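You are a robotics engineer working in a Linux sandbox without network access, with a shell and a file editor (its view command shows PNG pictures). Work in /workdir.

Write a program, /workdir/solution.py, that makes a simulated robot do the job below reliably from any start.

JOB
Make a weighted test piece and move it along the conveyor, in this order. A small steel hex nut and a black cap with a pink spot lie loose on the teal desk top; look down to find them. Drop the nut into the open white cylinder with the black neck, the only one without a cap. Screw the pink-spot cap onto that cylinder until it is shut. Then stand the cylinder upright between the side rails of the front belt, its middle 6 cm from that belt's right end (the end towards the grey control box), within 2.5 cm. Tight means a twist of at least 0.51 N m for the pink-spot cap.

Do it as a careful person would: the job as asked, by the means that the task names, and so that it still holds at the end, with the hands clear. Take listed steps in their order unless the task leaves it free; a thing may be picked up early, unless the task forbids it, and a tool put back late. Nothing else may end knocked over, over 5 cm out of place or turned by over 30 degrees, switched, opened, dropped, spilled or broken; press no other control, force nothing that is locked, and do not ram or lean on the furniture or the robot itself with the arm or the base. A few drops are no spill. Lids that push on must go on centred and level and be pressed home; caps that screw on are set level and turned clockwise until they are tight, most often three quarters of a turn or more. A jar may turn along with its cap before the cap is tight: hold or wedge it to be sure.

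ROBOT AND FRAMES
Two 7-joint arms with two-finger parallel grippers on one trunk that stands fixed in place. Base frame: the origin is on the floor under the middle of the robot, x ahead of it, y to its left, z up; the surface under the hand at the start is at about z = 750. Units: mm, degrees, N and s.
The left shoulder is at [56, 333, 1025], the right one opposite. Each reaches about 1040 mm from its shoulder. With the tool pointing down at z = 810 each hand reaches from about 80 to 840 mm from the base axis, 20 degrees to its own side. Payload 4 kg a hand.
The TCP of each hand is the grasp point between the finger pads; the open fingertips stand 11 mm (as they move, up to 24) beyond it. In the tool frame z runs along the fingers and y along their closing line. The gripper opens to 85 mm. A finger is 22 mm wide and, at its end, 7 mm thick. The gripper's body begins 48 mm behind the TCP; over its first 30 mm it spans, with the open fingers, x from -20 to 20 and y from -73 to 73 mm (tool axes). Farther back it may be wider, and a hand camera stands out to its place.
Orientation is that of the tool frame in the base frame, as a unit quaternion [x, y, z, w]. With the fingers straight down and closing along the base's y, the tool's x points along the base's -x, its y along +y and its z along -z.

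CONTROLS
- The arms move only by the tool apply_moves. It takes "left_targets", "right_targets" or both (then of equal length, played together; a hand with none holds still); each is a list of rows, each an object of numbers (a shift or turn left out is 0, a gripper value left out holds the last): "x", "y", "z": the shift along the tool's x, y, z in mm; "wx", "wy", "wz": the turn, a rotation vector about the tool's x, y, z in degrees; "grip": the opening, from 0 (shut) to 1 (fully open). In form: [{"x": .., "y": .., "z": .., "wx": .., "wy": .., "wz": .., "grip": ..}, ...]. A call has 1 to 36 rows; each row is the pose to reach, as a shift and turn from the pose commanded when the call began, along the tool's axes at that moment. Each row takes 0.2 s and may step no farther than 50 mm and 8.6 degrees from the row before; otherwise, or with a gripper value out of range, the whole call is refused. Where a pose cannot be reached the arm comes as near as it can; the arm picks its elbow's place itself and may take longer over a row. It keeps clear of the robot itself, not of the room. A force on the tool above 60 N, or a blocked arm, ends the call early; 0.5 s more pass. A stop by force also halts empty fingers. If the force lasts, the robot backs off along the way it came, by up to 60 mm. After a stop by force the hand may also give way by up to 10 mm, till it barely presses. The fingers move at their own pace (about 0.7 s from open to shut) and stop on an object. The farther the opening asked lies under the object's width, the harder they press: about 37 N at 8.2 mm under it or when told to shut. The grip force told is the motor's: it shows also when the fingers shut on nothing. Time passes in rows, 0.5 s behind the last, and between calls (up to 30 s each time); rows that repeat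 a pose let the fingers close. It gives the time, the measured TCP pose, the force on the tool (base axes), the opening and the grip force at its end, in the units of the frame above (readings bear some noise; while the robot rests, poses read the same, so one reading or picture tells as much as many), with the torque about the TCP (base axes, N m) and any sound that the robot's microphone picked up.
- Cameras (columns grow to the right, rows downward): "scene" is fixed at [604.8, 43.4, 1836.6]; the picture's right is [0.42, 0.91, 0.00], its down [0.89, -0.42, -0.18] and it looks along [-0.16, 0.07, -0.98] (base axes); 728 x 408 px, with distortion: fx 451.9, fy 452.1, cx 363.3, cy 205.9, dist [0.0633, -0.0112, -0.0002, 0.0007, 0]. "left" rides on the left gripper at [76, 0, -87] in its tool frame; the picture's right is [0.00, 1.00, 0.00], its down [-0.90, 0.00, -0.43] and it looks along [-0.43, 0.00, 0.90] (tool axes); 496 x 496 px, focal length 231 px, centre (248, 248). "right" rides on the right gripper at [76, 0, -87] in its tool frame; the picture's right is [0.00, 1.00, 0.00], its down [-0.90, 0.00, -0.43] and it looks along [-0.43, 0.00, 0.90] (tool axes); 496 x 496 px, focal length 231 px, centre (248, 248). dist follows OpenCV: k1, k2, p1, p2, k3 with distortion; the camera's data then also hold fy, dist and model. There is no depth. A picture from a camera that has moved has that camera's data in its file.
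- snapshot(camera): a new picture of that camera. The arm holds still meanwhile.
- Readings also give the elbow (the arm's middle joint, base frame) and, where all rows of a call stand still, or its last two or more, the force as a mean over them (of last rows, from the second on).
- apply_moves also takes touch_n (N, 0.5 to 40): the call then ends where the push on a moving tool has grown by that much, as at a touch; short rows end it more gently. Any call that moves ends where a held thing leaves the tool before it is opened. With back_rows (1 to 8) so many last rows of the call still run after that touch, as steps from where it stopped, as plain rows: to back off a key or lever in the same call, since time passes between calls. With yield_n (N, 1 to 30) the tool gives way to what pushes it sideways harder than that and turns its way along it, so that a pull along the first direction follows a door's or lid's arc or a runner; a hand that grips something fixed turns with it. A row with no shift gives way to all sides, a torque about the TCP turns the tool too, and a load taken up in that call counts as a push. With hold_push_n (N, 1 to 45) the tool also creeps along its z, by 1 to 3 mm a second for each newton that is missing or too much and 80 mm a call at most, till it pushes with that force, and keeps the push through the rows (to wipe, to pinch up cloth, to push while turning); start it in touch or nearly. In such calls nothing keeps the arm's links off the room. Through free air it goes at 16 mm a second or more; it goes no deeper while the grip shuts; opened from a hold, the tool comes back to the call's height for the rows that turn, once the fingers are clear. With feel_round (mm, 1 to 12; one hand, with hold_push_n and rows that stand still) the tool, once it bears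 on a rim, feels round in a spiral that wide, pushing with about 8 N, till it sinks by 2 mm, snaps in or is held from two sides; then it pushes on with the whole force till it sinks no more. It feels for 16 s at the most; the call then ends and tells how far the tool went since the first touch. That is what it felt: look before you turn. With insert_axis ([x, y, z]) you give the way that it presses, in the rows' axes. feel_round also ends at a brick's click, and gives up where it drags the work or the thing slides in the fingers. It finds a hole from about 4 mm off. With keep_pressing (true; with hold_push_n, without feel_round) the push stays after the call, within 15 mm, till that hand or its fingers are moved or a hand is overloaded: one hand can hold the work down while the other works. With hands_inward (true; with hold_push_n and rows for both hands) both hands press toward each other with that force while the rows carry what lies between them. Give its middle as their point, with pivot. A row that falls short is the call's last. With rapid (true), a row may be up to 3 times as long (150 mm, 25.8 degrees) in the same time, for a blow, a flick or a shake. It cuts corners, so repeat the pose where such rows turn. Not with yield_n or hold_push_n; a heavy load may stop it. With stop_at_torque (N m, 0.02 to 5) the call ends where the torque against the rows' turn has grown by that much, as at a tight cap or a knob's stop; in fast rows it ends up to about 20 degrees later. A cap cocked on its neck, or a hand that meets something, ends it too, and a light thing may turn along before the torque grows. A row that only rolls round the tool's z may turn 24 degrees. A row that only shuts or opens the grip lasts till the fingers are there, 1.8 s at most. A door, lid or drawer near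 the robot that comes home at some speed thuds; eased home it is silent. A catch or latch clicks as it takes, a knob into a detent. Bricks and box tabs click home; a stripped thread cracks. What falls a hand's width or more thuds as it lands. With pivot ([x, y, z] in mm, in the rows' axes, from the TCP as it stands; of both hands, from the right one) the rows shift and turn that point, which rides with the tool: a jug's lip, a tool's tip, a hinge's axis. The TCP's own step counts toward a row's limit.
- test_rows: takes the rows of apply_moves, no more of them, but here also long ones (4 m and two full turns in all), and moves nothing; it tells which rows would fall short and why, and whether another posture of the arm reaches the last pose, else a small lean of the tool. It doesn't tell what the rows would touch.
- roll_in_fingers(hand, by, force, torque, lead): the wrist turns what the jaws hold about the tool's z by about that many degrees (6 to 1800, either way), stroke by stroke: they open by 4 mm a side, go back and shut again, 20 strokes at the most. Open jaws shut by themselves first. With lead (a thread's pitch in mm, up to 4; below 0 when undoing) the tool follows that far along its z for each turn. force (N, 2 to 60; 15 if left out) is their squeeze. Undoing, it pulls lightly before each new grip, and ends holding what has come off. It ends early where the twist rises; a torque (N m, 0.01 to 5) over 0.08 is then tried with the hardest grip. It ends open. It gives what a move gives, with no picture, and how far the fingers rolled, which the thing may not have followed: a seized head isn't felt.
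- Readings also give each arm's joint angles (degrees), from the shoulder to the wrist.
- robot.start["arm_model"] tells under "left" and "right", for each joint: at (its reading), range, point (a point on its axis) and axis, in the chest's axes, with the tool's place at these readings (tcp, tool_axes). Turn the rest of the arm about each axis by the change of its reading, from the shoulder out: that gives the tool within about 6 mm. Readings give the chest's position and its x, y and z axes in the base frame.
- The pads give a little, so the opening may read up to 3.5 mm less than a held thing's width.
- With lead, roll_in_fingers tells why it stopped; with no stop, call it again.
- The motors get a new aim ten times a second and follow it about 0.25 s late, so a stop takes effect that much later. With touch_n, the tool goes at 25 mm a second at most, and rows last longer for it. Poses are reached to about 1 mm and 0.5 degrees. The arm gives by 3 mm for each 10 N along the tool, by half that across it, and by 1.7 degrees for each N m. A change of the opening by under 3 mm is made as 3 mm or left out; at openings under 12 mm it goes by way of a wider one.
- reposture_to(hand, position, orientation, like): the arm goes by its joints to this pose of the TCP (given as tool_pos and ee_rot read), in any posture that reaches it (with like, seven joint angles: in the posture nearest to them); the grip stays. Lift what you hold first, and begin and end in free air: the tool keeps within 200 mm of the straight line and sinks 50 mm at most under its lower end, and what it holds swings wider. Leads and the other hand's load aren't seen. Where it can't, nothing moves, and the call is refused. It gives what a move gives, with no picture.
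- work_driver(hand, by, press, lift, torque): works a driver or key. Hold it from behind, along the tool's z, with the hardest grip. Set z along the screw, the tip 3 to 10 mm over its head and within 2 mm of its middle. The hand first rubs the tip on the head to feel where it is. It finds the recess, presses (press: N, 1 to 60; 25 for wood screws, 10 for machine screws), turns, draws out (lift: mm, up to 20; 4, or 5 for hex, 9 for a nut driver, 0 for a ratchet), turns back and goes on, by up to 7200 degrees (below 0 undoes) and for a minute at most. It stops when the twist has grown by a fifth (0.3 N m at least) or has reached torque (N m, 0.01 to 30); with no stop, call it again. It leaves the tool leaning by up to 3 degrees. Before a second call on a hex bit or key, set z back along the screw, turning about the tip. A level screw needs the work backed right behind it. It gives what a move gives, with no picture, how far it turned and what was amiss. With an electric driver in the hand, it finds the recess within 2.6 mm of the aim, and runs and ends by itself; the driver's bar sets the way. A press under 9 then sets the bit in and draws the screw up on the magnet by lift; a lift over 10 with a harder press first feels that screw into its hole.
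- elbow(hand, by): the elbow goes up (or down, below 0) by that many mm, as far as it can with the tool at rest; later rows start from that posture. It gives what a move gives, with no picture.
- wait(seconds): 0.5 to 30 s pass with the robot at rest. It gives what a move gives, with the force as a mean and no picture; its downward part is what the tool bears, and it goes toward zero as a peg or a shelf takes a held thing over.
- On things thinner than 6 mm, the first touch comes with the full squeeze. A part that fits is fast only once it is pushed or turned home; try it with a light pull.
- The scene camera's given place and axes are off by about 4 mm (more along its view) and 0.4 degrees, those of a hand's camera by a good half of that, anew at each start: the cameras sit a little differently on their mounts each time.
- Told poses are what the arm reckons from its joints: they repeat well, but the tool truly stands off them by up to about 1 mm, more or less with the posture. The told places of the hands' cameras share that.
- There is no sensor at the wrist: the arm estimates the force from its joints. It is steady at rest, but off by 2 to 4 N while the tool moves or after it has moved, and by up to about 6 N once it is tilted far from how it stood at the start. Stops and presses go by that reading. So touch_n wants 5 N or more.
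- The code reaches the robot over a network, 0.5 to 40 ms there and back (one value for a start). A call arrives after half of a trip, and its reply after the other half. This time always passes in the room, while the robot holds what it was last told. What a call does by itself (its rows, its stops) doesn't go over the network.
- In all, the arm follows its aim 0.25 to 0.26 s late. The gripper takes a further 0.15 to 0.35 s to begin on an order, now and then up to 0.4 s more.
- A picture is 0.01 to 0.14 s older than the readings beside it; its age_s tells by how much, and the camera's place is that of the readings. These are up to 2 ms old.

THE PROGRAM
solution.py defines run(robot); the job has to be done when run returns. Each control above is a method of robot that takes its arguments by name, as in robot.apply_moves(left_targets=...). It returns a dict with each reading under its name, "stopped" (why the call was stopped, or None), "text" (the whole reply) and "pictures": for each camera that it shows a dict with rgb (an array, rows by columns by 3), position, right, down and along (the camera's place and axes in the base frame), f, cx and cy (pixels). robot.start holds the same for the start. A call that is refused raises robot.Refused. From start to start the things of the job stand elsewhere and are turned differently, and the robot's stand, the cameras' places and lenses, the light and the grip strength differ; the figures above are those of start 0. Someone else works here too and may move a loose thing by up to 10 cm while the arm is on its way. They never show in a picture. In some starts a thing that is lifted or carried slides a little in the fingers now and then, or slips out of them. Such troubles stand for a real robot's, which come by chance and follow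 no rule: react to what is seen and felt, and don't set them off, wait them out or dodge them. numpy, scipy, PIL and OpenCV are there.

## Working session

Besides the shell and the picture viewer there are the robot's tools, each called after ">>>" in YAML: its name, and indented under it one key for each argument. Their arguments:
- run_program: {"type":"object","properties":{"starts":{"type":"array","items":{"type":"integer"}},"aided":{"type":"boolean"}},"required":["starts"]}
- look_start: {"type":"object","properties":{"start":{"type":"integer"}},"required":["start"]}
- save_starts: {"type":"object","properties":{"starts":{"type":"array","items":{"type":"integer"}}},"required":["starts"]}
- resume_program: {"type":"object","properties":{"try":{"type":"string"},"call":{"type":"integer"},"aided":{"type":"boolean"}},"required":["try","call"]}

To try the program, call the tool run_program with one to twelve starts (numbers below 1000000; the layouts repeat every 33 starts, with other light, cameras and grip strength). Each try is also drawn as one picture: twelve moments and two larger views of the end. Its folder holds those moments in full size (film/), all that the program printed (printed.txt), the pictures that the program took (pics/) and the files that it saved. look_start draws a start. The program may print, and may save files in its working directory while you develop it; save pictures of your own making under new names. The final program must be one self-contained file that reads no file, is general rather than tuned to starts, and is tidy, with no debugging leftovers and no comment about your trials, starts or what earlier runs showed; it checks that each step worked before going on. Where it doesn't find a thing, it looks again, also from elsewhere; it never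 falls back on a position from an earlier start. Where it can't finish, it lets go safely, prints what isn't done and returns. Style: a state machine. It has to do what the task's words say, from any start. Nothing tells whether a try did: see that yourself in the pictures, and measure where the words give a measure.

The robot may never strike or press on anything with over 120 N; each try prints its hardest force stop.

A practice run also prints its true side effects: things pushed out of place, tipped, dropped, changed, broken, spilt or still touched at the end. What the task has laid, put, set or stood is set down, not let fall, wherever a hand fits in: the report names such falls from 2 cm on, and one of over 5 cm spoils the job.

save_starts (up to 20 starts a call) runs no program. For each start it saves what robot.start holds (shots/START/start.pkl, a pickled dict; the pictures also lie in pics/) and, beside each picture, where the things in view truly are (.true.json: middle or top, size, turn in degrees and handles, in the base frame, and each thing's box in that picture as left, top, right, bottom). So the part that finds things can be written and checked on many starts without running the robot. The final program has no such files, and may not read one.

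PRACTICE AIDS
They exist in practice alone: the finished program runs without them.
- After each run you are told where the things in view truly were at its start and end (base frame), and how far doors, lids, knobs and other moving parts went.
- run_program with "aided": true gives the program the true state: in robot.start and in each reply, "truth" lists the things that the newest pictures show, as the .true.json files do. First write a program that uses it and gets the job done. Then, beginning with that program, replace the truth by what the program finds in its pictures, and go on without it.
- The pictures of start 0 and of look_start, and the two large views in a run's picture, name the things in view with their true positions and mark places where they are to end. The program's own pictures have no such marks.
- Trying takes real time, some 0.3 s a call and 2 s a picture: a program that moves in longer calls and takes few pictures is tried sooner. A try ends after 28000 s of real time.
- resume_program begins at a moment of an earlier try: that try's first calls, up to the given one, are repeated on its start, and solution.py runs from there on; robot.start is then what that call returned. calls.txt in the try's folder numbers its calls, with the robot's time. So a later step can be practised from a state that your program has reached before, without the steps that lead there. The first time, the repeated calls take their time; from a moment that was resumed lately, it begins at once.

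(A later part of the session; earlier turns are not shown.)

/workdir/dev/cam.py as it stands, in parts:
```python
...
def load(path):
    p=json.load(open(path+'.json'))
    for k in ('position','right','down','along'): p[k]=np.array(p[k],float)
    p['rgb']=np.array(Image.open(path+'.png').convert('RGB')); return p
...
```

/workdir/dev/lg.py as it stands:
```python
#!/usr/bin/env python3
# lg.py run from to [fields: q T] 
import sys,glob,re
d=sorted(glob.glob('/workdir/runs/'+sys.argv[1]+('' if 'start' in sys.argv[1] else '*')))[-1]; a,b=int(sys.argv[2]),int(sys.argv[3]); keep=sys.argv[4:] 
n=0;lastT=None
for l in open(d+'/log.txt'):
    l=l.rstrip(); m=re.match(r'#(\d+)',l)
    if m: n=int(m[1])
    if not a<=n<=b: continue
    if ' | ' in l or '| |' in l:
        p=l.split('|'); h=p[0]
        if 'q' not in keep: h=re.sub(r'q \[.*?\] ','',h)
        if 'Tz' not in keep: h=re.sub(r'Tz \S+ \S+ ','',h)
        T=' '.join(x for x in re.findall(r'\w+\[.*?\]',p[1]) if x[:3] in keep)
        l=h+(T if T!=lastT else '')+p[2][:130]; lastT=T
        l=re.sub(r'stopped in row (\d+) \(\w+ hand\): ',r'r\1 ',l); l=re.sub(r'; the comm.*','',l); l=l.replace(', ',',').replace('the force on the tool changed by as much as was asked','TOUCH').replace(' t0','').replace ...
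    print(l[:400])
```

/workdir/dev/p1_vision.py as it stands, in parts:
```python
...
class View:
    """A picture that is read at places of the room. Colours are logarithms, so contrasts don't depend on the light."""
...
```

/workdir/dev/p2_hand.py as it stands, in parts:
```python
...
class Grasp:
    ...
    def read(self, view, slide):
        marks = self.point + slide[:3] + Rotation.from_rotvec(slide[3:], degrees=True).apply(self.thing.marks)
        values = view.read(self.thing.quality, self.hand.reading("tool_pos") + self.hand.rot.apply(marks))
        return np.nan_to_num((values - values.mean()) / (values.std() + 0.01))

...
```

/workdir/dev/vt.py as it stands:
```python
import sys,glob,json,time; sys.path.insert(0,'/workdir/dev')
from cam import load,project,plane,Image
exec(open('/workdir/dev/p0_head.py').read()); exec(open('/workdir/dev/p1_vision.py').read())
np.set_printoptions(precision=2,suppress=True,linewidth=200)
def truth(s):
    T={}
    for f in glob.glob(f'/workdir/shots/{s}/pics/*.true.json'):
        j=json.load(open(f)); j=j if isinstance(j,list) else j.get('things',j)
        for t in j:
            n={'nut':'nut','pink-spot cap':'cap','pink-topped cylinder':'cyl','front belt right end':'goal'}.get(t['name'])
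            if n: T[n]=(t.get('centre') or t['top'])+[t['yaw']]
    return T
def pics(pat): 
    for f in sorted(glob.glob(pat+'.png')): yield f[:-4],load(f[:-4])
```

```bash
cd /workdir; dev/lg.py 016_start9 18 31 q nut; echo; dev/lg.py 016_start1 30 95 Tz cap cyl
```

```text
#18 SNAP d06_find_cylinder_left
#19 41.4 find_cylinder aL [429.9,249.1,930.2] y230 F [2,0,0] o 85.3 0 q [13,16,0,106,0,58,-62] nut[212,-159,754,76,0]
#20 SNAP d07_search_scene
#21 46.3 pick aL [216.4,-156.8,810.0] y108 F [1,0,2] o 85.3 0 q [54,44,-31,90,27,53,-22] 
#22 SNAP d08_pick_left
#23 49.3 pick aL [212.9,-160.9,800.0] y194 F [1,0,-1] o 36.4 0 q [68,42,-7,90,6,48,-92] 
#24 50.5 pick aL [213.1,-159.9,769.1] y194 F [1,1,0] o 36.4 0 q [69,45,-6,91,6,45,-92] 
#25 SNAP d09_pick_left
PRINT Trouble while picking up: the nut isn't where it was seen.
#26 53.0 search aL [212.8,-159.0,989.7] y194 F [0,1,-1] o 36.4 0 q [68,30,-9,73,4,77,-90] 
REFUSED reposture_to it found no way there; nothing moved
PRINT Trouble while searching the desk: the left arm refused a move: it found no way there; nothing moved.
REFUSED reposture_to it found no way there; nothing moved
PRINT Trouble while searching the desk: the left arm refused a move: it found no way there; nothing moved.
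REFUSED reposture_to it found no way there; nothing moved
PRINT Trouble while searching the desk: the left arm refused a move: it found no way there; nothing moved.
#30 58.7 let_go rL [419.8,479.9,1046.2] y202 F [4,-1,0] o 36.4 0 q [-8,11,18,90,-4,80,5] 
PRINT Not done: drop the nut into the cylinder; screw the cap on; stand the cylinder at the belt's right end.
END [-0.76480879 -0.2037945   0.        ] [-2.70485063 -0.43244554  0.        ] [ 596.0148692  -188.38140456] 90.0 [600.59381198 289.21464091] 0.0 {'nut': [212.0, -159.0, 754.0, 76.0, 0], 'cyl': [600.0, 289.0, 864.0, -90.0, 0], 'goal': [598.0, -130.0, 829.0, -90.0, 0], 'cap': [420.0, -70.0, 756.0, -90.0, 0]}

#30 SNAP d10_pick_left
#31 56.8 pick aL [284.4,-226.6,769.6] y153 F [0,-1,-2] Tz 0.12 -0.02 o 16.3 40 cap[470,-70,756,-90,0] cyl[650,289,864,-90,0]
#32 60.0 bring aL [478.9,252.4,769.2] y205 F [0,-1,0] Tz 0.06 -0.01 o 16.3 41 
#33 61.3 bring aL [479.5,252.9,928.2] y205 F [1,0,-2] Tz -0.01 -0.04 o 16.3 40 
#34 62.8 aim aL [627.2,279.0,925.1] y205 F [-1,0,0] Tz -0.1 -0.02 o 16.3 40 
#35 SNAP d11_aim_left
TAP slide [0.21, 0.0, 0.15, 0.0, 0.0, 0.0]
#36 63.6 drop_nut aL [649.7,288.7,913.8] y205 F [-1,-1,0] Tz -0.05 -0.02 o 16.3 40 
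#37 65.6 drop_nut aL [649.7,289.6,899.5] y205 F [1,-1,2] Tz -0.07 -0.01 o 16.0 40 
#38 66.3 drop_nut aL [649.9,290.1,899.4] y205 F [1,-1,1] Tz 0.15 -0.01 o 16.0 40 
#39 67.4 drop_nut aL [649.9,290.1,899.5] y205 F [1,-1,2] Tz 0.16 -0.01 o 30.4 0 
#40 69.1 check_nut aL [581.6,257.8,921.6] y205 F [1,-1,0] Tz 0.09 -0.03 o 85.1 0 
#41 SNAP d12_check_nut_left
TAP nut_glint 1.92
#42 70.4 check_nut aL [478.5,253.1,929.0] y205 F [2,-1,0] Tz -0.03 -0.03 o 85.1 0 
#43 SNAP d13_search_scene
#44 74.1 pick aL [464.1,-69.7,809.1] y135 F [2,-1,1] Tz 0.11 0.0 o 85.1 0 
#45 SNAP d14_pick_left
#46 75.5 pick aL [470.7,-69.7,800.1] y135 F [1,-1,1] Tz -0.11 0.0 o 56.3 0 
#47 76.8 pick aL [470.6,-70.0,770.0] y135 F [0,-1,2] Tz 0.04 -0.01 o 56.3 0 
#48 SNAP d15_pick_left
#49 77.6 pick aL [471.6,-69.3,764.0] y135 F [1,0,1] Tz -0.1 -0.01 o 56.3 0 
#50 80.3 pick aL [471.8,-69.2,746.8] y135 F [1,0,1] Tz -0.17 -0.02 o 56.3 0  r10 TOUCH
#51 81.2 pick aL [471.4,-69.1,751.4] y135 F [0,-1,-2] Tz -0.08 0.0 o 56.3 0 
#52 83.0 pick aL [471.1,-69.1,751.6] y135 F [0,-1,-1] Tz -0.05 -0.01 o 37.1 40 cap[471,-69,756,-91,0] cyl[650,289,864,-90,0]
#53 SNAP d16_pick_left
#54 84.2 pick aL [471.5,-70.2,769.9] y135 F [0,0,-2] Tz -0.1 -0.01 o 37.1 39 cap[471,-70,776,-91,0] cyl[650,289,864,-90,0]
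#55 86.8 bring aL [479.3,253.4,769.4] y205 F [0,-2,-1] Tz 0.06 0.0 o 37.1 40 cap[479,253,776,-21,0] cyl[650,289,864,-90,0]
#56 88.1 bring aL [479.9,252.2,928.1] y205 F [0,0,-1] Tz -0.02 0.06 o 37.1 39 cap[479,252,935,-21,0] cyl[650,289,864,-90,0]
#57 89.6 aim aL [626.9,278.8,925.5] y205 F [-1,-1,-1] Tz 0.03 0.03 o 37.1 40 cap[627,278,932,-21,0] cyl[650,289,864,-90,0]
#58 SNAP d17_aim_left
TAP slide [0.46, 0.45, 0.35, 0.0, -0.46, -0.15]
#59 90.5 set_cap aL [649.8,289.3,907.7] y205 F [-1,-1,0] Tz -0.03 0.03 o 37.1 39 cap[649,289,915,-21,0] cyl[650,289,864,-90,0]
#60 94.2 set_cap aL [650.3,289.8,891.5] y205 F [-1,-1,1] Tz 0.04 0.04 o 37.1 39 cap[649,289,898,-21,0] cyl[650,289,864,-90,0] r16 TOUCH
#61 95.0 set_cap aL [650.0,289.6,892.4] y205 F [0,-1,0] Tz 0.0 0.03 o 37.1 39 cap[649,289,899,-21,0] cyl[649,289,865,-90,0]
#62 102.7 hold rR [742.8,-330.2,1067.7] y180 t84 F [3,2,1] Tz 0.09 -0.08 o 85.1 0 
#63 106.0 hold rR [516.1,227.8,987.0] y205 t84 F [2,2,1] Tz 0.08 0.02 o 85.1 0 
#64 107.3 hold aR [595.4,264.2,842.7] y205 t84 F [2,3,2] Tz -0.03 -0.06 o 85.1 0 
#65 110.4 hold aR [649.3,289.0,828.8] y205 t84 F [1,3,1] Tz -0.03 -0.18 o 85.1 0 
#66 112.2 hold aR [648.8,289.3,828.8] y205 t84 F [1,4,1] Tz 0.0 -0.2 o 38.7 40 
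#67 129.3 start_thread aL [655.4,287.6,891.3] y205 F [-7,0,10] Tz -0.1 -0.06 o 37.1 40 cap[654,287,898,-21,0] cyl[654,287,864,-90,0]  {'the left tool went since the first touch': [4.9,-1.7,0.1]}
#68 130.0 start_thread aL [651.8,285.3,891.2] y205 F [-8,-1,12] Tz -0.04 -0.04 o 37.1 39 cap[655,287,898,-21,0] cyl[655,286,864,-90,0]
#69 132.3 start_thread aL [652.3,286.5,890.9] y161 F [-5,0,10] Tz -0.01 -0.19 o 37.1 40 cap[655,285,898,-65,0] cyl[655,285,864,-90,0]
#70 137.6 start_thread aL [652.1,288.0,903.0] y161 F [-2,0,-8] Tz 0.02 -0.14 o 37.1 40 cap[655,287,910,-65,0] cyl[655,287,876,-90,0]
PRINT Trouble while starting the cap on its thread: the thread didn't take.
#71 140.3 take_cap_back aL [652.9,288.6,911.5] y161 F [-2,1,-15] Tz -0.01 -0.11 o 37.1 39 cap[656,288,918,-65,0] cyl[656,288,885,-90,1]
#72 143.4 take_cap_back aR [657.1,289.3,846.3] y205 t85 F [1,3,1] Tz 0.03 -0.05 o 38.7 39 cap[657,288,916,-65,1] cyl[657,289,882,-90,1] r13 TOUCH
#73 145.2 take_cap_back aR [656.3,288.8,845.3] y205 t85 F [2,3,2] Tz -0.05 0.09 o 85.1 0 cap[656,289,915,-65,0] cyl[656,289,881,-90,0]
#74 146.5 take_cap_back aR [610.6,268.6,857.6] y205 t85 F [3,3,1] Tz -0.04 0.11 o 85.1 0 
#75 147.6 take_cap_back aR [630.1,275.8,985.9] y205 t84 F [0,0,-4] Tz 0.01 -0.3 o 85.1 0 cap[657,290,918,-65,0] cyl[657,290,884,-90,0]
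#76 151.1 take_cap_back rR [742.8,-330.4,1068.0] y180 t84 F [4,3,2] Tz 0.02 -0.18 o 85.1 0 cap[656,288,915,-65,0] cyl[656,289,881,-90,0]
#77 158.9 take_cap_back rR [399.8,-620.2,1047.7] y140 F [0,0,1] Tz -0.14 -0.09 o 85.1 0 cap[656,289,915,-65,0] cyl[656,289,881,-90,0]
#78 160.8 put_by aL [479.0,252.6,923.8] y161 F [1,-1,0] Tz -0.05 -0.07 o 37.1 39 cap[482,251,931,-65,0] cyl[482,251,897,-90,0]
#79 166.3 put_by aL [479.3,253.4,812.0] y161 F [0,-2,1] Tz 0.05 -0.03 o 37.1 40 cap[482,252,819,-65,0] cyl[482,252,785,-90,0] r13 TOUCH
PRINT Trouble while putting down within the left hand's reach: something is in the way.
#80 168.2 put_by aL [428.9,59.6,803.3] y143 t2 F [0,0,-2] Tz -0.03 -0.04 o 36.8 38 cap[431,58,819,-85,1] cyl[431,59,785,-109,1] r6 the force on the tool passed its limit at 60 N (the readings are from after the stop)
PRINT Trouble while putting down within the left hand's reach: stopped in row 6 (left hand): the force on the tool passed its limit at 60 N (the readings are from after the stop); the commanded pose is now the measured one.
#81 169.1 put_by aL [421.8,33.9,799.0] y140 t2 F [5,9,51] Tz 0.03 -0.03 o 36.8 39 cap[423,32,818,-88,1] cyl[424,33,785,-109,1]
#82 SNAP d18_put_by_left
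#83 170.0 put_by aL [422.1,32.4,799.0] y140 t2 F [-1,2,2] Tz 0.06 0.0 o 36.8 38 cap[424,31,819,-88,1] cyl[424,31,785,-109,1] r2 the force on the tool passed its limit at 60 N (the readings are from after the stop)
PRINT Trouble while putting down within the left hand's reach: stopped in row 2 (left hand): the force on the tool passed its limit at 60 N (the readings are from after the stop); the commanded pose is now the measured one.
#84 170.7 put_by aL [421.8,32.5,798.0] y140 t2 F [6,8,49] Tz 0.02 -0.01 o 36.8 38 cap[423,31,818,-88,1] cyl[424,31,785,-109,1]
#85 SNAP d19_put_by_left
#86 171.6 put_by aL [421.9,28.2,798.5] y141 t1 F [0,0,1] Tz -0.04 0.04 o 36.8 39 cap[423,27,819,-88,1] cyl[424,27,785,-109,1] r2 the force on the tool passed its limit at 70 N (the readings are from after the stop)
PRINT Trouble while putting down within the left hand's reach: stopped in row 2 (left hand): the force on the tool passed its limit at 70 N (the readings are from after the stop); the commanded pose is now the measured one.
#87 172.3 put_by aL [421.5,29.0,797.8] y140 t2 F [6,1,48] Tz -0.01 0.04 o 36.8 38 cap[423,28,818,-89,1] cyl[423,28,785,-110,1]
#88 SNAP d20_put_by_left
#89 173.2 put_by aL [422.2,26.5,798.4] y140 t1 F [1,1,2] Tz -0.04 -0.07 o 36.8 38 cap[423,25,819,-89,2] cyl[424,25,785,-110,2] r2 the force on the tool passed its limit at 74 N (the readings are from after the stop)
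PRINT Trouble while putting down within the left hand's reach: stopped in row 2 (left hand): the force on the tool passed its limit at 74 N (the readings are from after the stop); the commanded pose is now the measured one.
#90 173.9 put_by aL [421.6,27.4,797.5] y140 t3 F [8,-2,47] Tz 0.06 -0.08 o 36.8 38 cap[423,26,818,-89,1] cyl[423,26,785,-110,1]
#91 SNAP d21_put_by_left
#92 174.8 put_by aL [422.3,24.4,798.2] y140 t1 F [-1,0,3] Tz -0.06 -0.04 o 36.8 38 cap[424,23,819,-89,1] cyl[424,23,785,-110,1] r2 the force on the tool passed its limit at 66 N (the readings are from after the stop)
PRINT Trouble while putting down within the left hand's reach: stopped in row 2 (left hand): the force on the tool passed its limit at 66 N (the readings are from after the stop); the commanded pose is now the measured one.
#93 175.6 put_by aL [421.7,25.7,797.6] y140 t3 F [6,-4,46] Tz 0.0 -0.05 o 36.8 38 cap[423,24,818,-89,1] cyl[423,24,785,-110,1]
#94 SNAP d22_put_by_left
#95 176.5 put_by aL [423.2,23.1,797.9] y140 t1 F [0,0,3] Tz -0.08 0.06 o 36.8 39 cap[425,22,819,-89,1] cyl[425,22,785,-110,1] r2 the force on the tool passed its limit at 82 N (the readings are from after the stop)
PRINT Trouble while putting down within the left hand's reach: stopped in row 2 (left hand): the force on the tool passed its limit at 82 N (the readings are from after the stop); the commanded pose is now the measured one.
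```

```bash
cd /workdir; sed -n 64,74p runs/016_start1/calls.txt | cut -c1-300; ls runs/016_start1 | head -50; cat dev/mont.py
```

```text
64 107.3 s apply_moves
65 110.4 s apply_moves
66 112.2 s apply_moves
67 129.3 s apply_moves
68 130.0 s apply_moves
69 132.3 s apply_moves
70 137.6 s apply_moves
71 140.3 s apply_moves
72 143.4 s apply_moves
73 145.2 s apply_moves
74 146.5 s apply_moves
calls.txt
d00_find_belt_right.json
d00_find_belt_right.png
d01_find_belt_right.json
d01_find_belt_right.png
d02_find_belt_right.json
d02_find_belt_right.png
d03_find_cylinder_left.json
d03_find_cylinder_left.png
d04_find_cylinder_left.json
d04_find_cylinder_left.png
d05_find_cylinder_left.json
d05_find_cylinder_left.png
d06_find_cylinder_left.json
d06_find_cylinder_left.png
d07_search_scene.json
d07_search_scene.png
d08_pick_left.json
d08_pick_left.png
d09_pick_left.json
d09_pick_left.png
d10_pick_left.json
d10_pick_left.png
d11_aim_left.json
d11_aim_left.png
d12_check_nut_left.json
d12_check_nut_left.png
d13_search_scene.json
d13_search_scene.png
d14_pick_left.json
d14_pick_left.png
d15_pick_left.json
d15_pick_left.png
d16_pick_left.json
d16_pick_left.png
d17_aim_left.json
d17_aim_left.png
d18_put_by_left.json
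d18_put_by_left.png
d19_put_by_left.json
d19_put_by_left.png
d20_put_by_left.json
d20_put_by_left.png
d21_put_by_left.json
d21_put_by_left.png
d22_put_by_left.json
d22_put_by_left.png
d23_put_by_left.json
d23_put_by_left.png
d24_let_go_left.json
import sys
from PIL import Image
# usage: mont.py out cols scale files...
out,cols,sc=sys.argv[1],int(sys.argv[2]),float(sys.argv[3])
ims=[Image.open(f).convert('RGB') for f in sys.argv[4:]]
ims=[i.resize((int(i.width*sc),int(i.height*sc)),Image.LANCZOS) for i in ims]
w=max(i.width for i in ims);h=max(i.height for i in ims)
W=Image.new('RGB',(w*cols,h*((len(ims)+cols-1)//cols)))
for k,i in enumerate(ims): W.paste(i,((k%cols)*w,(k//cols)*h))
W.save(out)
```

View /workdir/runs/016_start9/d09_pick_left.png

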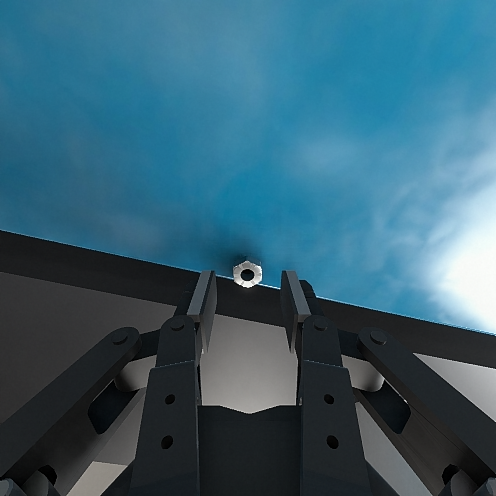

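```bash
cd /workdir; cat > solution.py <<'E'
import numpy as np
def run(robot):
    def show(tag,r):
        T={t['name']:t for t in r.get('truth',[])}
        c=T.get('pink-topped cylinder',{}); k=T.get('pink-spot cap',{})
        print(tag,r['clock'],'L',r['left_tool_pos'],r['left_force'],'R',r['right_tool_pos'],r['right_force'],c.get('centre'),k.get('centre'),(r['stopped'] or '')[:60])
    show('start',robot.start)
    r=robot.apply_moves(left_targets=[{'z':2},{'z':4}]); show('down4',r)
    r=robot.wait(seconds=3); show('wait',r)
    r=robot.apply_moves(left_targets=[{'wz':6*k} for k in range(1,8)]); show('turn',r)
    r=robot.apply_moves(left_targets=[{'z':-2*k} for k in range(1,6)]); show('up10',r)
    r=robot.wait(seconds=3); show('wait',r)
    r=robot.apply_moves(left_targets=[{'z':-2*k} for k in range(1,3)]); show('up4',r)
    print(r['text'][:1500])
    r=robot.wait(seconds=3); show('wait',r)
    r=robot.apply_moves(left_targets=[{'z':-k} for k in range(1,6)],touch_n=9); show('up5 touch',r)
E
```

```text
(no output)
```

>>> resume_program:
  try: "016_start1"
  call: 66
  aided: true

```text
start 1: the program ran to its end; ended at 130 s after 8 calls; force stops 0; side effects: cylinder is still touched; cylinder/cap is still touched; picture: runs/017_start1/film.png
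truly, at the start (base frame, mm): nut middle [282.0, -227.0, 754.0], turned 32.0 degrees; pink-topped cylinder middle [650.0, 289.0, 864.0], turned -90.0 degrees; front belt right end top [648.0, -130.0, 829.0], turned -90.0 degrees; pink-spot cap middle [470.0, -70.0, 756.0], turned -90.0 degrees
truly, at the end (base frame, mm): nut middle [651.0, 284.0, 853.0], turned 11.0 degrees; pink-topped cylinder middle [650.0, 290.0, 876.0], turned -90.0 degrees; front belt right end top [648.0, -130.0, 829.0], turned -90.0 degrees; pink-spot cap middle [650.0, 290.0, 910.0], turned -63.0 degrees; rear idler wheel middle [893.0, 318.0, 801.0], turned to 0.0 degrees (shut 0.0, open 360.0)
truly, parts that move: front drive wheel turns from 0 (shut) to 360 (open) degrees: 0 at the start, 0 to 0 on the way, 0 at the end; power switch turns from -11 (shut) to 11 (open) degrees: 11 at the start, 11 to 11 on the way, 11 at the end; front belt selector turns from -45 (shut) to 45 (open) degrees: 0 at the start, 0 to 0 on the way, 0 at the end; rear drive wheel turns from 0 (shut) to 360 (open) degrees: 0 at the start, 0 to 0 on the way, 0 at the end; rear belt selector turns from -45 (shut) to 45 (open) degrees: 0 at the start, 0 to 0 on the way, 0 at the end; jog button slides from 0 (shut) to 3 (open) mm: -0 at the start, -0 to -0 on the way, -0 at the end; mode dial turns from 0 (shut) to 60 (open) degrees: 0 at the start, 0 to 0 on the way, 0 at the end; speed dial turns from 0 (shut) to 180 (open) degrees: 90 at the start, 90 to 90 on the way, 90 at the end
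start 112.2 L [649.2, 289.1, 917.2] [0.0, -0.8, -0.4] R [649.0, 289.2, 868.8] [0.8, 4.2, 1.0] [649.0, 289.0, 865.0] [649.0, 289.0, 899.0] 
down4 113.1 L [649.6, 288.7, 916.3] [-1.2, -0.8, 3.5] R [649.1, 289.0, 867.8] [1.5, 4.2, 1.3] [650.0, 289.0, 864.0] [650.0, 289.0, 898.0] 
wait 116.6 L [649.7, 288.8, 916.4] [-1.3, -0.6, 3.7] R [649.3, 289.2, 868.0] [1.9, 4.1, 1.3] [650.0, 289.0, 864.0] [650.0, 289.0, 898.0] 
turn 118.5 L [649.4, 289.0, 916.0] [0.2, -1.8, 4.9] R [649.2, 289.5, 867.9] [2.9, 4.8, 1.6] [650.0, 289.0, 864.0] [649.0, 289.0, 898.0] 
up10 120.1 L [649.4, 289.4, 921.5] [1.9, -1.1, -5.5] R [649.3, 289.8, 873.5] [0.2, 4.4, 4.6] [650.0, 290.0, 869.0] [649.0, 290.0, 903.0] 
wait 123.6 L [649.6, 289.4, 921.9] [1.7, -1.0, -5.5] R [649.5, 289.8, 874.0] [0.3, 4.3, 4.6] [650.0, 290.0, 870.0] [649.0, 290.0, 904.0] 
up4 124.5 L [649.3, 289.6, 924.4] [2.6, -0.8, -8.2] R [649.4, 290.3, 876.5] [-0.3, 3.8, 7.0] [650.0, 290.0, 873.0] [649.0, 290.0, 906.0] 
clock: 124.5
left_tool_pos: [649.3, 289.6, 924.4]
left_ee_rot: [0.989, -0.147, 0.004, -0.003]
left_force: [2.6, -0.8, -8.2]
left_wrist_torque: [0.1, 0.01, -0.02]
left_opening: 37.1
left_finger_force: 39.5
left_joint angles: [3.2, 43.5, -1.5, 64.4, 1.5, 71.7, 12.1]
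left_elbow: [349.1, 319.0, 1329.9]
right_tool_pos: [649.4, 290.3, 876.5]
right_ee_rot: [0.724, 0.161, 0.654, -0.146]
right_force: [-0.3, 3.8, 7.0]
right_wrist_torque: [-0.09, 0.27, -0.25]
right_opening: 38.7
right_finger_force: 39.8
right_joint angles: [49.2, 72.4, -16.2, 73.3, -34.2, -61.8, 32.2]
right_elbow: [325.9, -29.9, 1153.9]
left joints allow a turn about the tool's z of: [190.0, -210.0]
chest position: [-0.1, -0.0, 1024.8]
chest axes: [[1.0, 0.0, 0.0], [0.0, 1.0, 0.0], [0.0, 0.0, 1.0]]
wait 128.1 L [649.4, 289.6, 924.8] [2.6, -0.5, -8.4] R [649.5, 290.2, 876.9] [-0.4, 3.6, 7.2] [650.0, 290.0, 873.0] [650.0, 290.0, 907.0] 
up5 touch 129.6 L [649.5, 289.6, 928.2] [3.9, 0.9, -11.9] R [649.7, 290.4, 880.1] [-1.1, 1.4, 10.1] [650.0, 290.0, 876.0] [650.0, 290.0, 910.0]
```

```bash
cd /workdir; grep -n -E "seat_cap|screw|tighten" runs/015_start20/log.txt | head -1; dev/lg.py 015_start20 85 125 Tz cap cyl | grep -E "screw|tighten|seat"
```

```text
88:#88 145.6 screw aL [601.1, 237.9, 891.6] y160 t-0 F [-2, -2, 0] Tz 0.01 -0.5 o 37.2 38 q [9, 39, -1, 76, 1, 66, 10] | nut[599, 238, 837, 38, 0] cap[600, 238, 898, -58, 0] cyl[600, 238, 864, -90, 0] |  
#88 145.6 screw aL [601.1,237.9,891.6] y160 F [-2,-2,0] Tz 0.01 -0.5 o 37.2 38 cap[600,238,898,-58,0] cyl[600,238,864,-90,0]
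#89 146.8 screw aL [601.2,237.9,891.6] y160 F [-2,0,0] Tz -0.04 -0.47 o 50.4 0 cap[600,237,898,-58,0] cyl[600,237,864,-90,0]
#90 149.7 screw aL [600.4,238.5,890.3] y250 F [0,-1,0] Tz 0.08 -0.47 o 50.4 0 cap[600,238,898,-58,0] cyl[600,238,864,-90,0]
#91 151.5 screw aL [600.6,238.4,890.7] y250 F [-1,0,2] Tz 0.04 -0.57 o 37.2 38 cap[600,237,898,-58,0] cyl[600,237,864,-90,0]
#92 155.0 screw aL [600.7,238.1,890.0] y160 F [-2,-4,3] Tz 0.17 -0.38 o 37.2 39 cap[600,238,897,-148,0] cyl[600,238,864,-90,0]
#93 156.1 screw aL [601.1,238.8,889.4] y160 F [-2,-2,0] Tz 0.09 -0.38 o 49.9 0 cap[600,237,897,-148,0] cyl[600,237,864,-90,0]
#94 159.3 screw aL [600.9,237.2,890.7] y250 F [0,-1,0] Tz -0.02 -0.38 o 49.9 0 cap[600,238,897,-148,0] cyl[600,238,864,-90,0]
#95 161.1 screw aL [600.6,237.4,891.2] y250 F [-2,1,0] Tz 0.0 -0.35 o 37.2 38 cap[601,237,897,-148,0] cyl[601,237,864,-90,0]
#96 164.8 screw aL [600.6,237.5,890.5] y160 F [-3,0,3] Tz 0.04 -0.35 o 37.2 38 cap[600,238,896,122,0] cyl[600,238,864,-90,0]
#97 166.8 screw aL [600.1,237.8,890.6] y160 F [0,-1,0] Tz -0.02 -0.23 o 50.4 0 cap[599,238,896,122,0] cyl[600,238,864,-90,0]
#98 170.6 screw aL [601.8,237.8,890.8] y250 F [-1,-1,0] Tz 0.0 -0.22 o 50.4 0 cap[600,238,896,122,0] cyl[600,238,864,-90,0]
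#99 172.2 screw aL [600.9,237.9,891.5] y250 F [-3,0,1] Tz 0.1 -0.27 o 37.2 39 cap[601,237,896,122,0] cyl[601,237,864,-90,0]
#100 174.2 screw aL [600.9,238.0,891.2] y215 F [-3,0,0] Tz -0.19 -0.23 o 37.2 39 cap[600,238,896,87,0] cyl[601,237,864,-91,0] r7 the torque grew by the amount asked
#101 176.1 tighten aL [601.5,237.8,889.9] y216 F [-1,-1,0] Tz -0.01 -0.41 o 49.9 0 cap[601,237,896,86,0] cyl[601,237,864,-91,0]
#102 177.6 tighten aL [601.5,239.0,891.1] y250 F [-2,0,-1] Tz 0.19 -0.41 o 49.9 0 
#103 178.3 tighten aL [600.8,237.4,890.0] y250 F [-2,0,0] Tz 0.16 -0.41 o 49.9 0 
#104 180.1 tighten aL [600.7,237.5,890.0] y250 F [-2,0,0] Tz 0.19 -0.36 o 37.2 39 
#105 181.2 tighten aL [600.9,237.4,889.9] y250 F [-5,1,12] Tz 0.18 -0.35 o 37.2 38 
#106 188.3 tighten aL [603.2,237.7,888.9] y212 t1 F [-2,1,21] Tz 0.9 -1.02 o 37.2 38 cap[603,237,896,54,0] cyl[603,237,864,-113,0]
#107 190.2 tighten aL [604.3,237.8,888.5] y211 t1 F [-1,-1,-1] Tz 0.05 -0.33 o 49.9 0 cap[602,238,896,56,0] cyl[602,238,864,-111,0]
#108 191.3 tighten aL [601.2,237.8,957.1] y210 F [0,-1,0] Tz -0.03 -0.33 o 49.9 0 cap[603,238,896,56,0] cyl[603,238,864,-111,0]
#109 193.6 tighten aL [420.4,479.8,1039.9] y202 F [-2,-1,1] Tz 0.11 -0.32 o 49.9 0 cap[602,238,896,56,0] cyl[602,238,864,-111,0]
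```

```bash
cd /workdir
cat > dev/t_fit.py <<'E'
exec(open('/workdir/dev/vt.py').read())
for f,p in pics('/workdir/runs/01[3-9]*/d*_pick_*'):
    j=json.load(open(f+'.json'))
    if 'shift' not in j: continue
    th=j.get('thing'); T=j['T']
    if th not in T or j['opening']<30 or 36.9<j['opening']<38: continue
    v=View(p,np.array(j['shift'])); t=np.array(T[th][:2])
    r=(fit_nut if th=='nut' else fit_cap)(v,t+[1,1])
    if r is None: print(f[14:],th,'none',T[th]); continue
    u=(v.eye[:2]-t); u/=np.linalg.norm(u); e=r[0]-t
    print(f[14:],th,'z%.0f'%j['tcp'][2],'toward %.1f side %.1f'%(e@u,e@[u[1],-u[0]]), 'like %.2f'%(nut_likeness if th=='nut' else cap_likeness)(v,t))
E
python3 dev/t_fit.py
```

```text
014_start20/d08_pick_right nut z833 toward 1.9 side -0.7 like 0.47
014_start20/d09_pick_right nut z793 toward 1.7 side -0.4 like 0.38
014_start20/d11_pick_left nut z832 toward 1.9 side 0.4 like 0.46
014_start20/d12_pick_left nut z793 toward 1.5 side 0.6 like 0.23
014_start20/d16_pick_left cap z834 toward 1.2 side 0.4 like 0.59
014_start20/d17_pick_left cap z793 toward 1.0 side -0.0 like 0.64
015_start12/d08_pick_right nut z834 toward 1.0 side 0.4 like 0.58
015_start12/d09_pick_right nut z793 toward 1.6 side 0.0 like 0.05
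015_start12/d11_pick_left nut z831 toward 0.6 side -0.8 like 0.44
015_start12/d12_pick_left nut z793 toward 1.1 side 0.0 like 0.42
015_start12/d16_pick_left cap z832 toward 0.4 side -0.1 like 0.69
015_start12/d17_pick_left cap z793 toward -0.1 side -0.1 like 0.59
015_start20/d08_pick_right nut z833 toward 1.4 side -1.0 like 0.50
015_start20/d09_pick_right nut z793 toward 1.7 side -0.7 like 0.36
015_start20/d11_pick_left nut z833 toward 1.4 side 0.8 like 0.48
015_start20/d12_pick_left nut z792 toward 0.8 side 0.4 like 0.22
015_start20/d16_pick_left cap z834 toward 1.3 side 0.3 like 0.57
015_start20/d17_pick_left cap z793 toward 1.5 side 0.3 like 0.62
015_start9/d08_pick_left nut z833 toward 2.0 side -0.7 like -0.10
015_start9/d09_pick_left nut none [225.0, -221.0, 754.0, 103.0, 0]
015_start9/d10_pick_left nut z834 toward 2.6 side -1.0 like 0.61
015_start9/d11_pick_left nut z832 toward 1.7 side -0.7 like 0.54
015_start9/d12_pick_left nut z793 toward 1.6 side 0.9 like 0.58
015_start9/d14_pick_left nut z832 toward 1.2 side -0.9 like 0.57
015_start9/d15_pick_left nut z793 toward 1.3 side -0.9 like 0.54
015_start9/d19_pick_left cap z834 toward 2.0 side -0.4 like 0.65
015_start9/d20_pick_left cap z793 toward 1.6 side 0.2 like 0.65
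016_start1/d08_pick_left nut z836 toward 0.4 side -0.7 like 0.53
016_start1/d09_pick_left nut z793 toward 2.1 side -0.7 like 0.43
016_start1/d14_pick_left cap z832 toward 0.4 side -0.7 like 0.72
016_start1/d15_pick_left cap z793 toward 0.6 side -1.4 like 0.66
016_start9/d08_pick_left nut z833 toward 1.4 side -0.3 like -0.07
016_start9/d09_pick_left nut z792 toward 1.1 side 1.7 like -0.03
```

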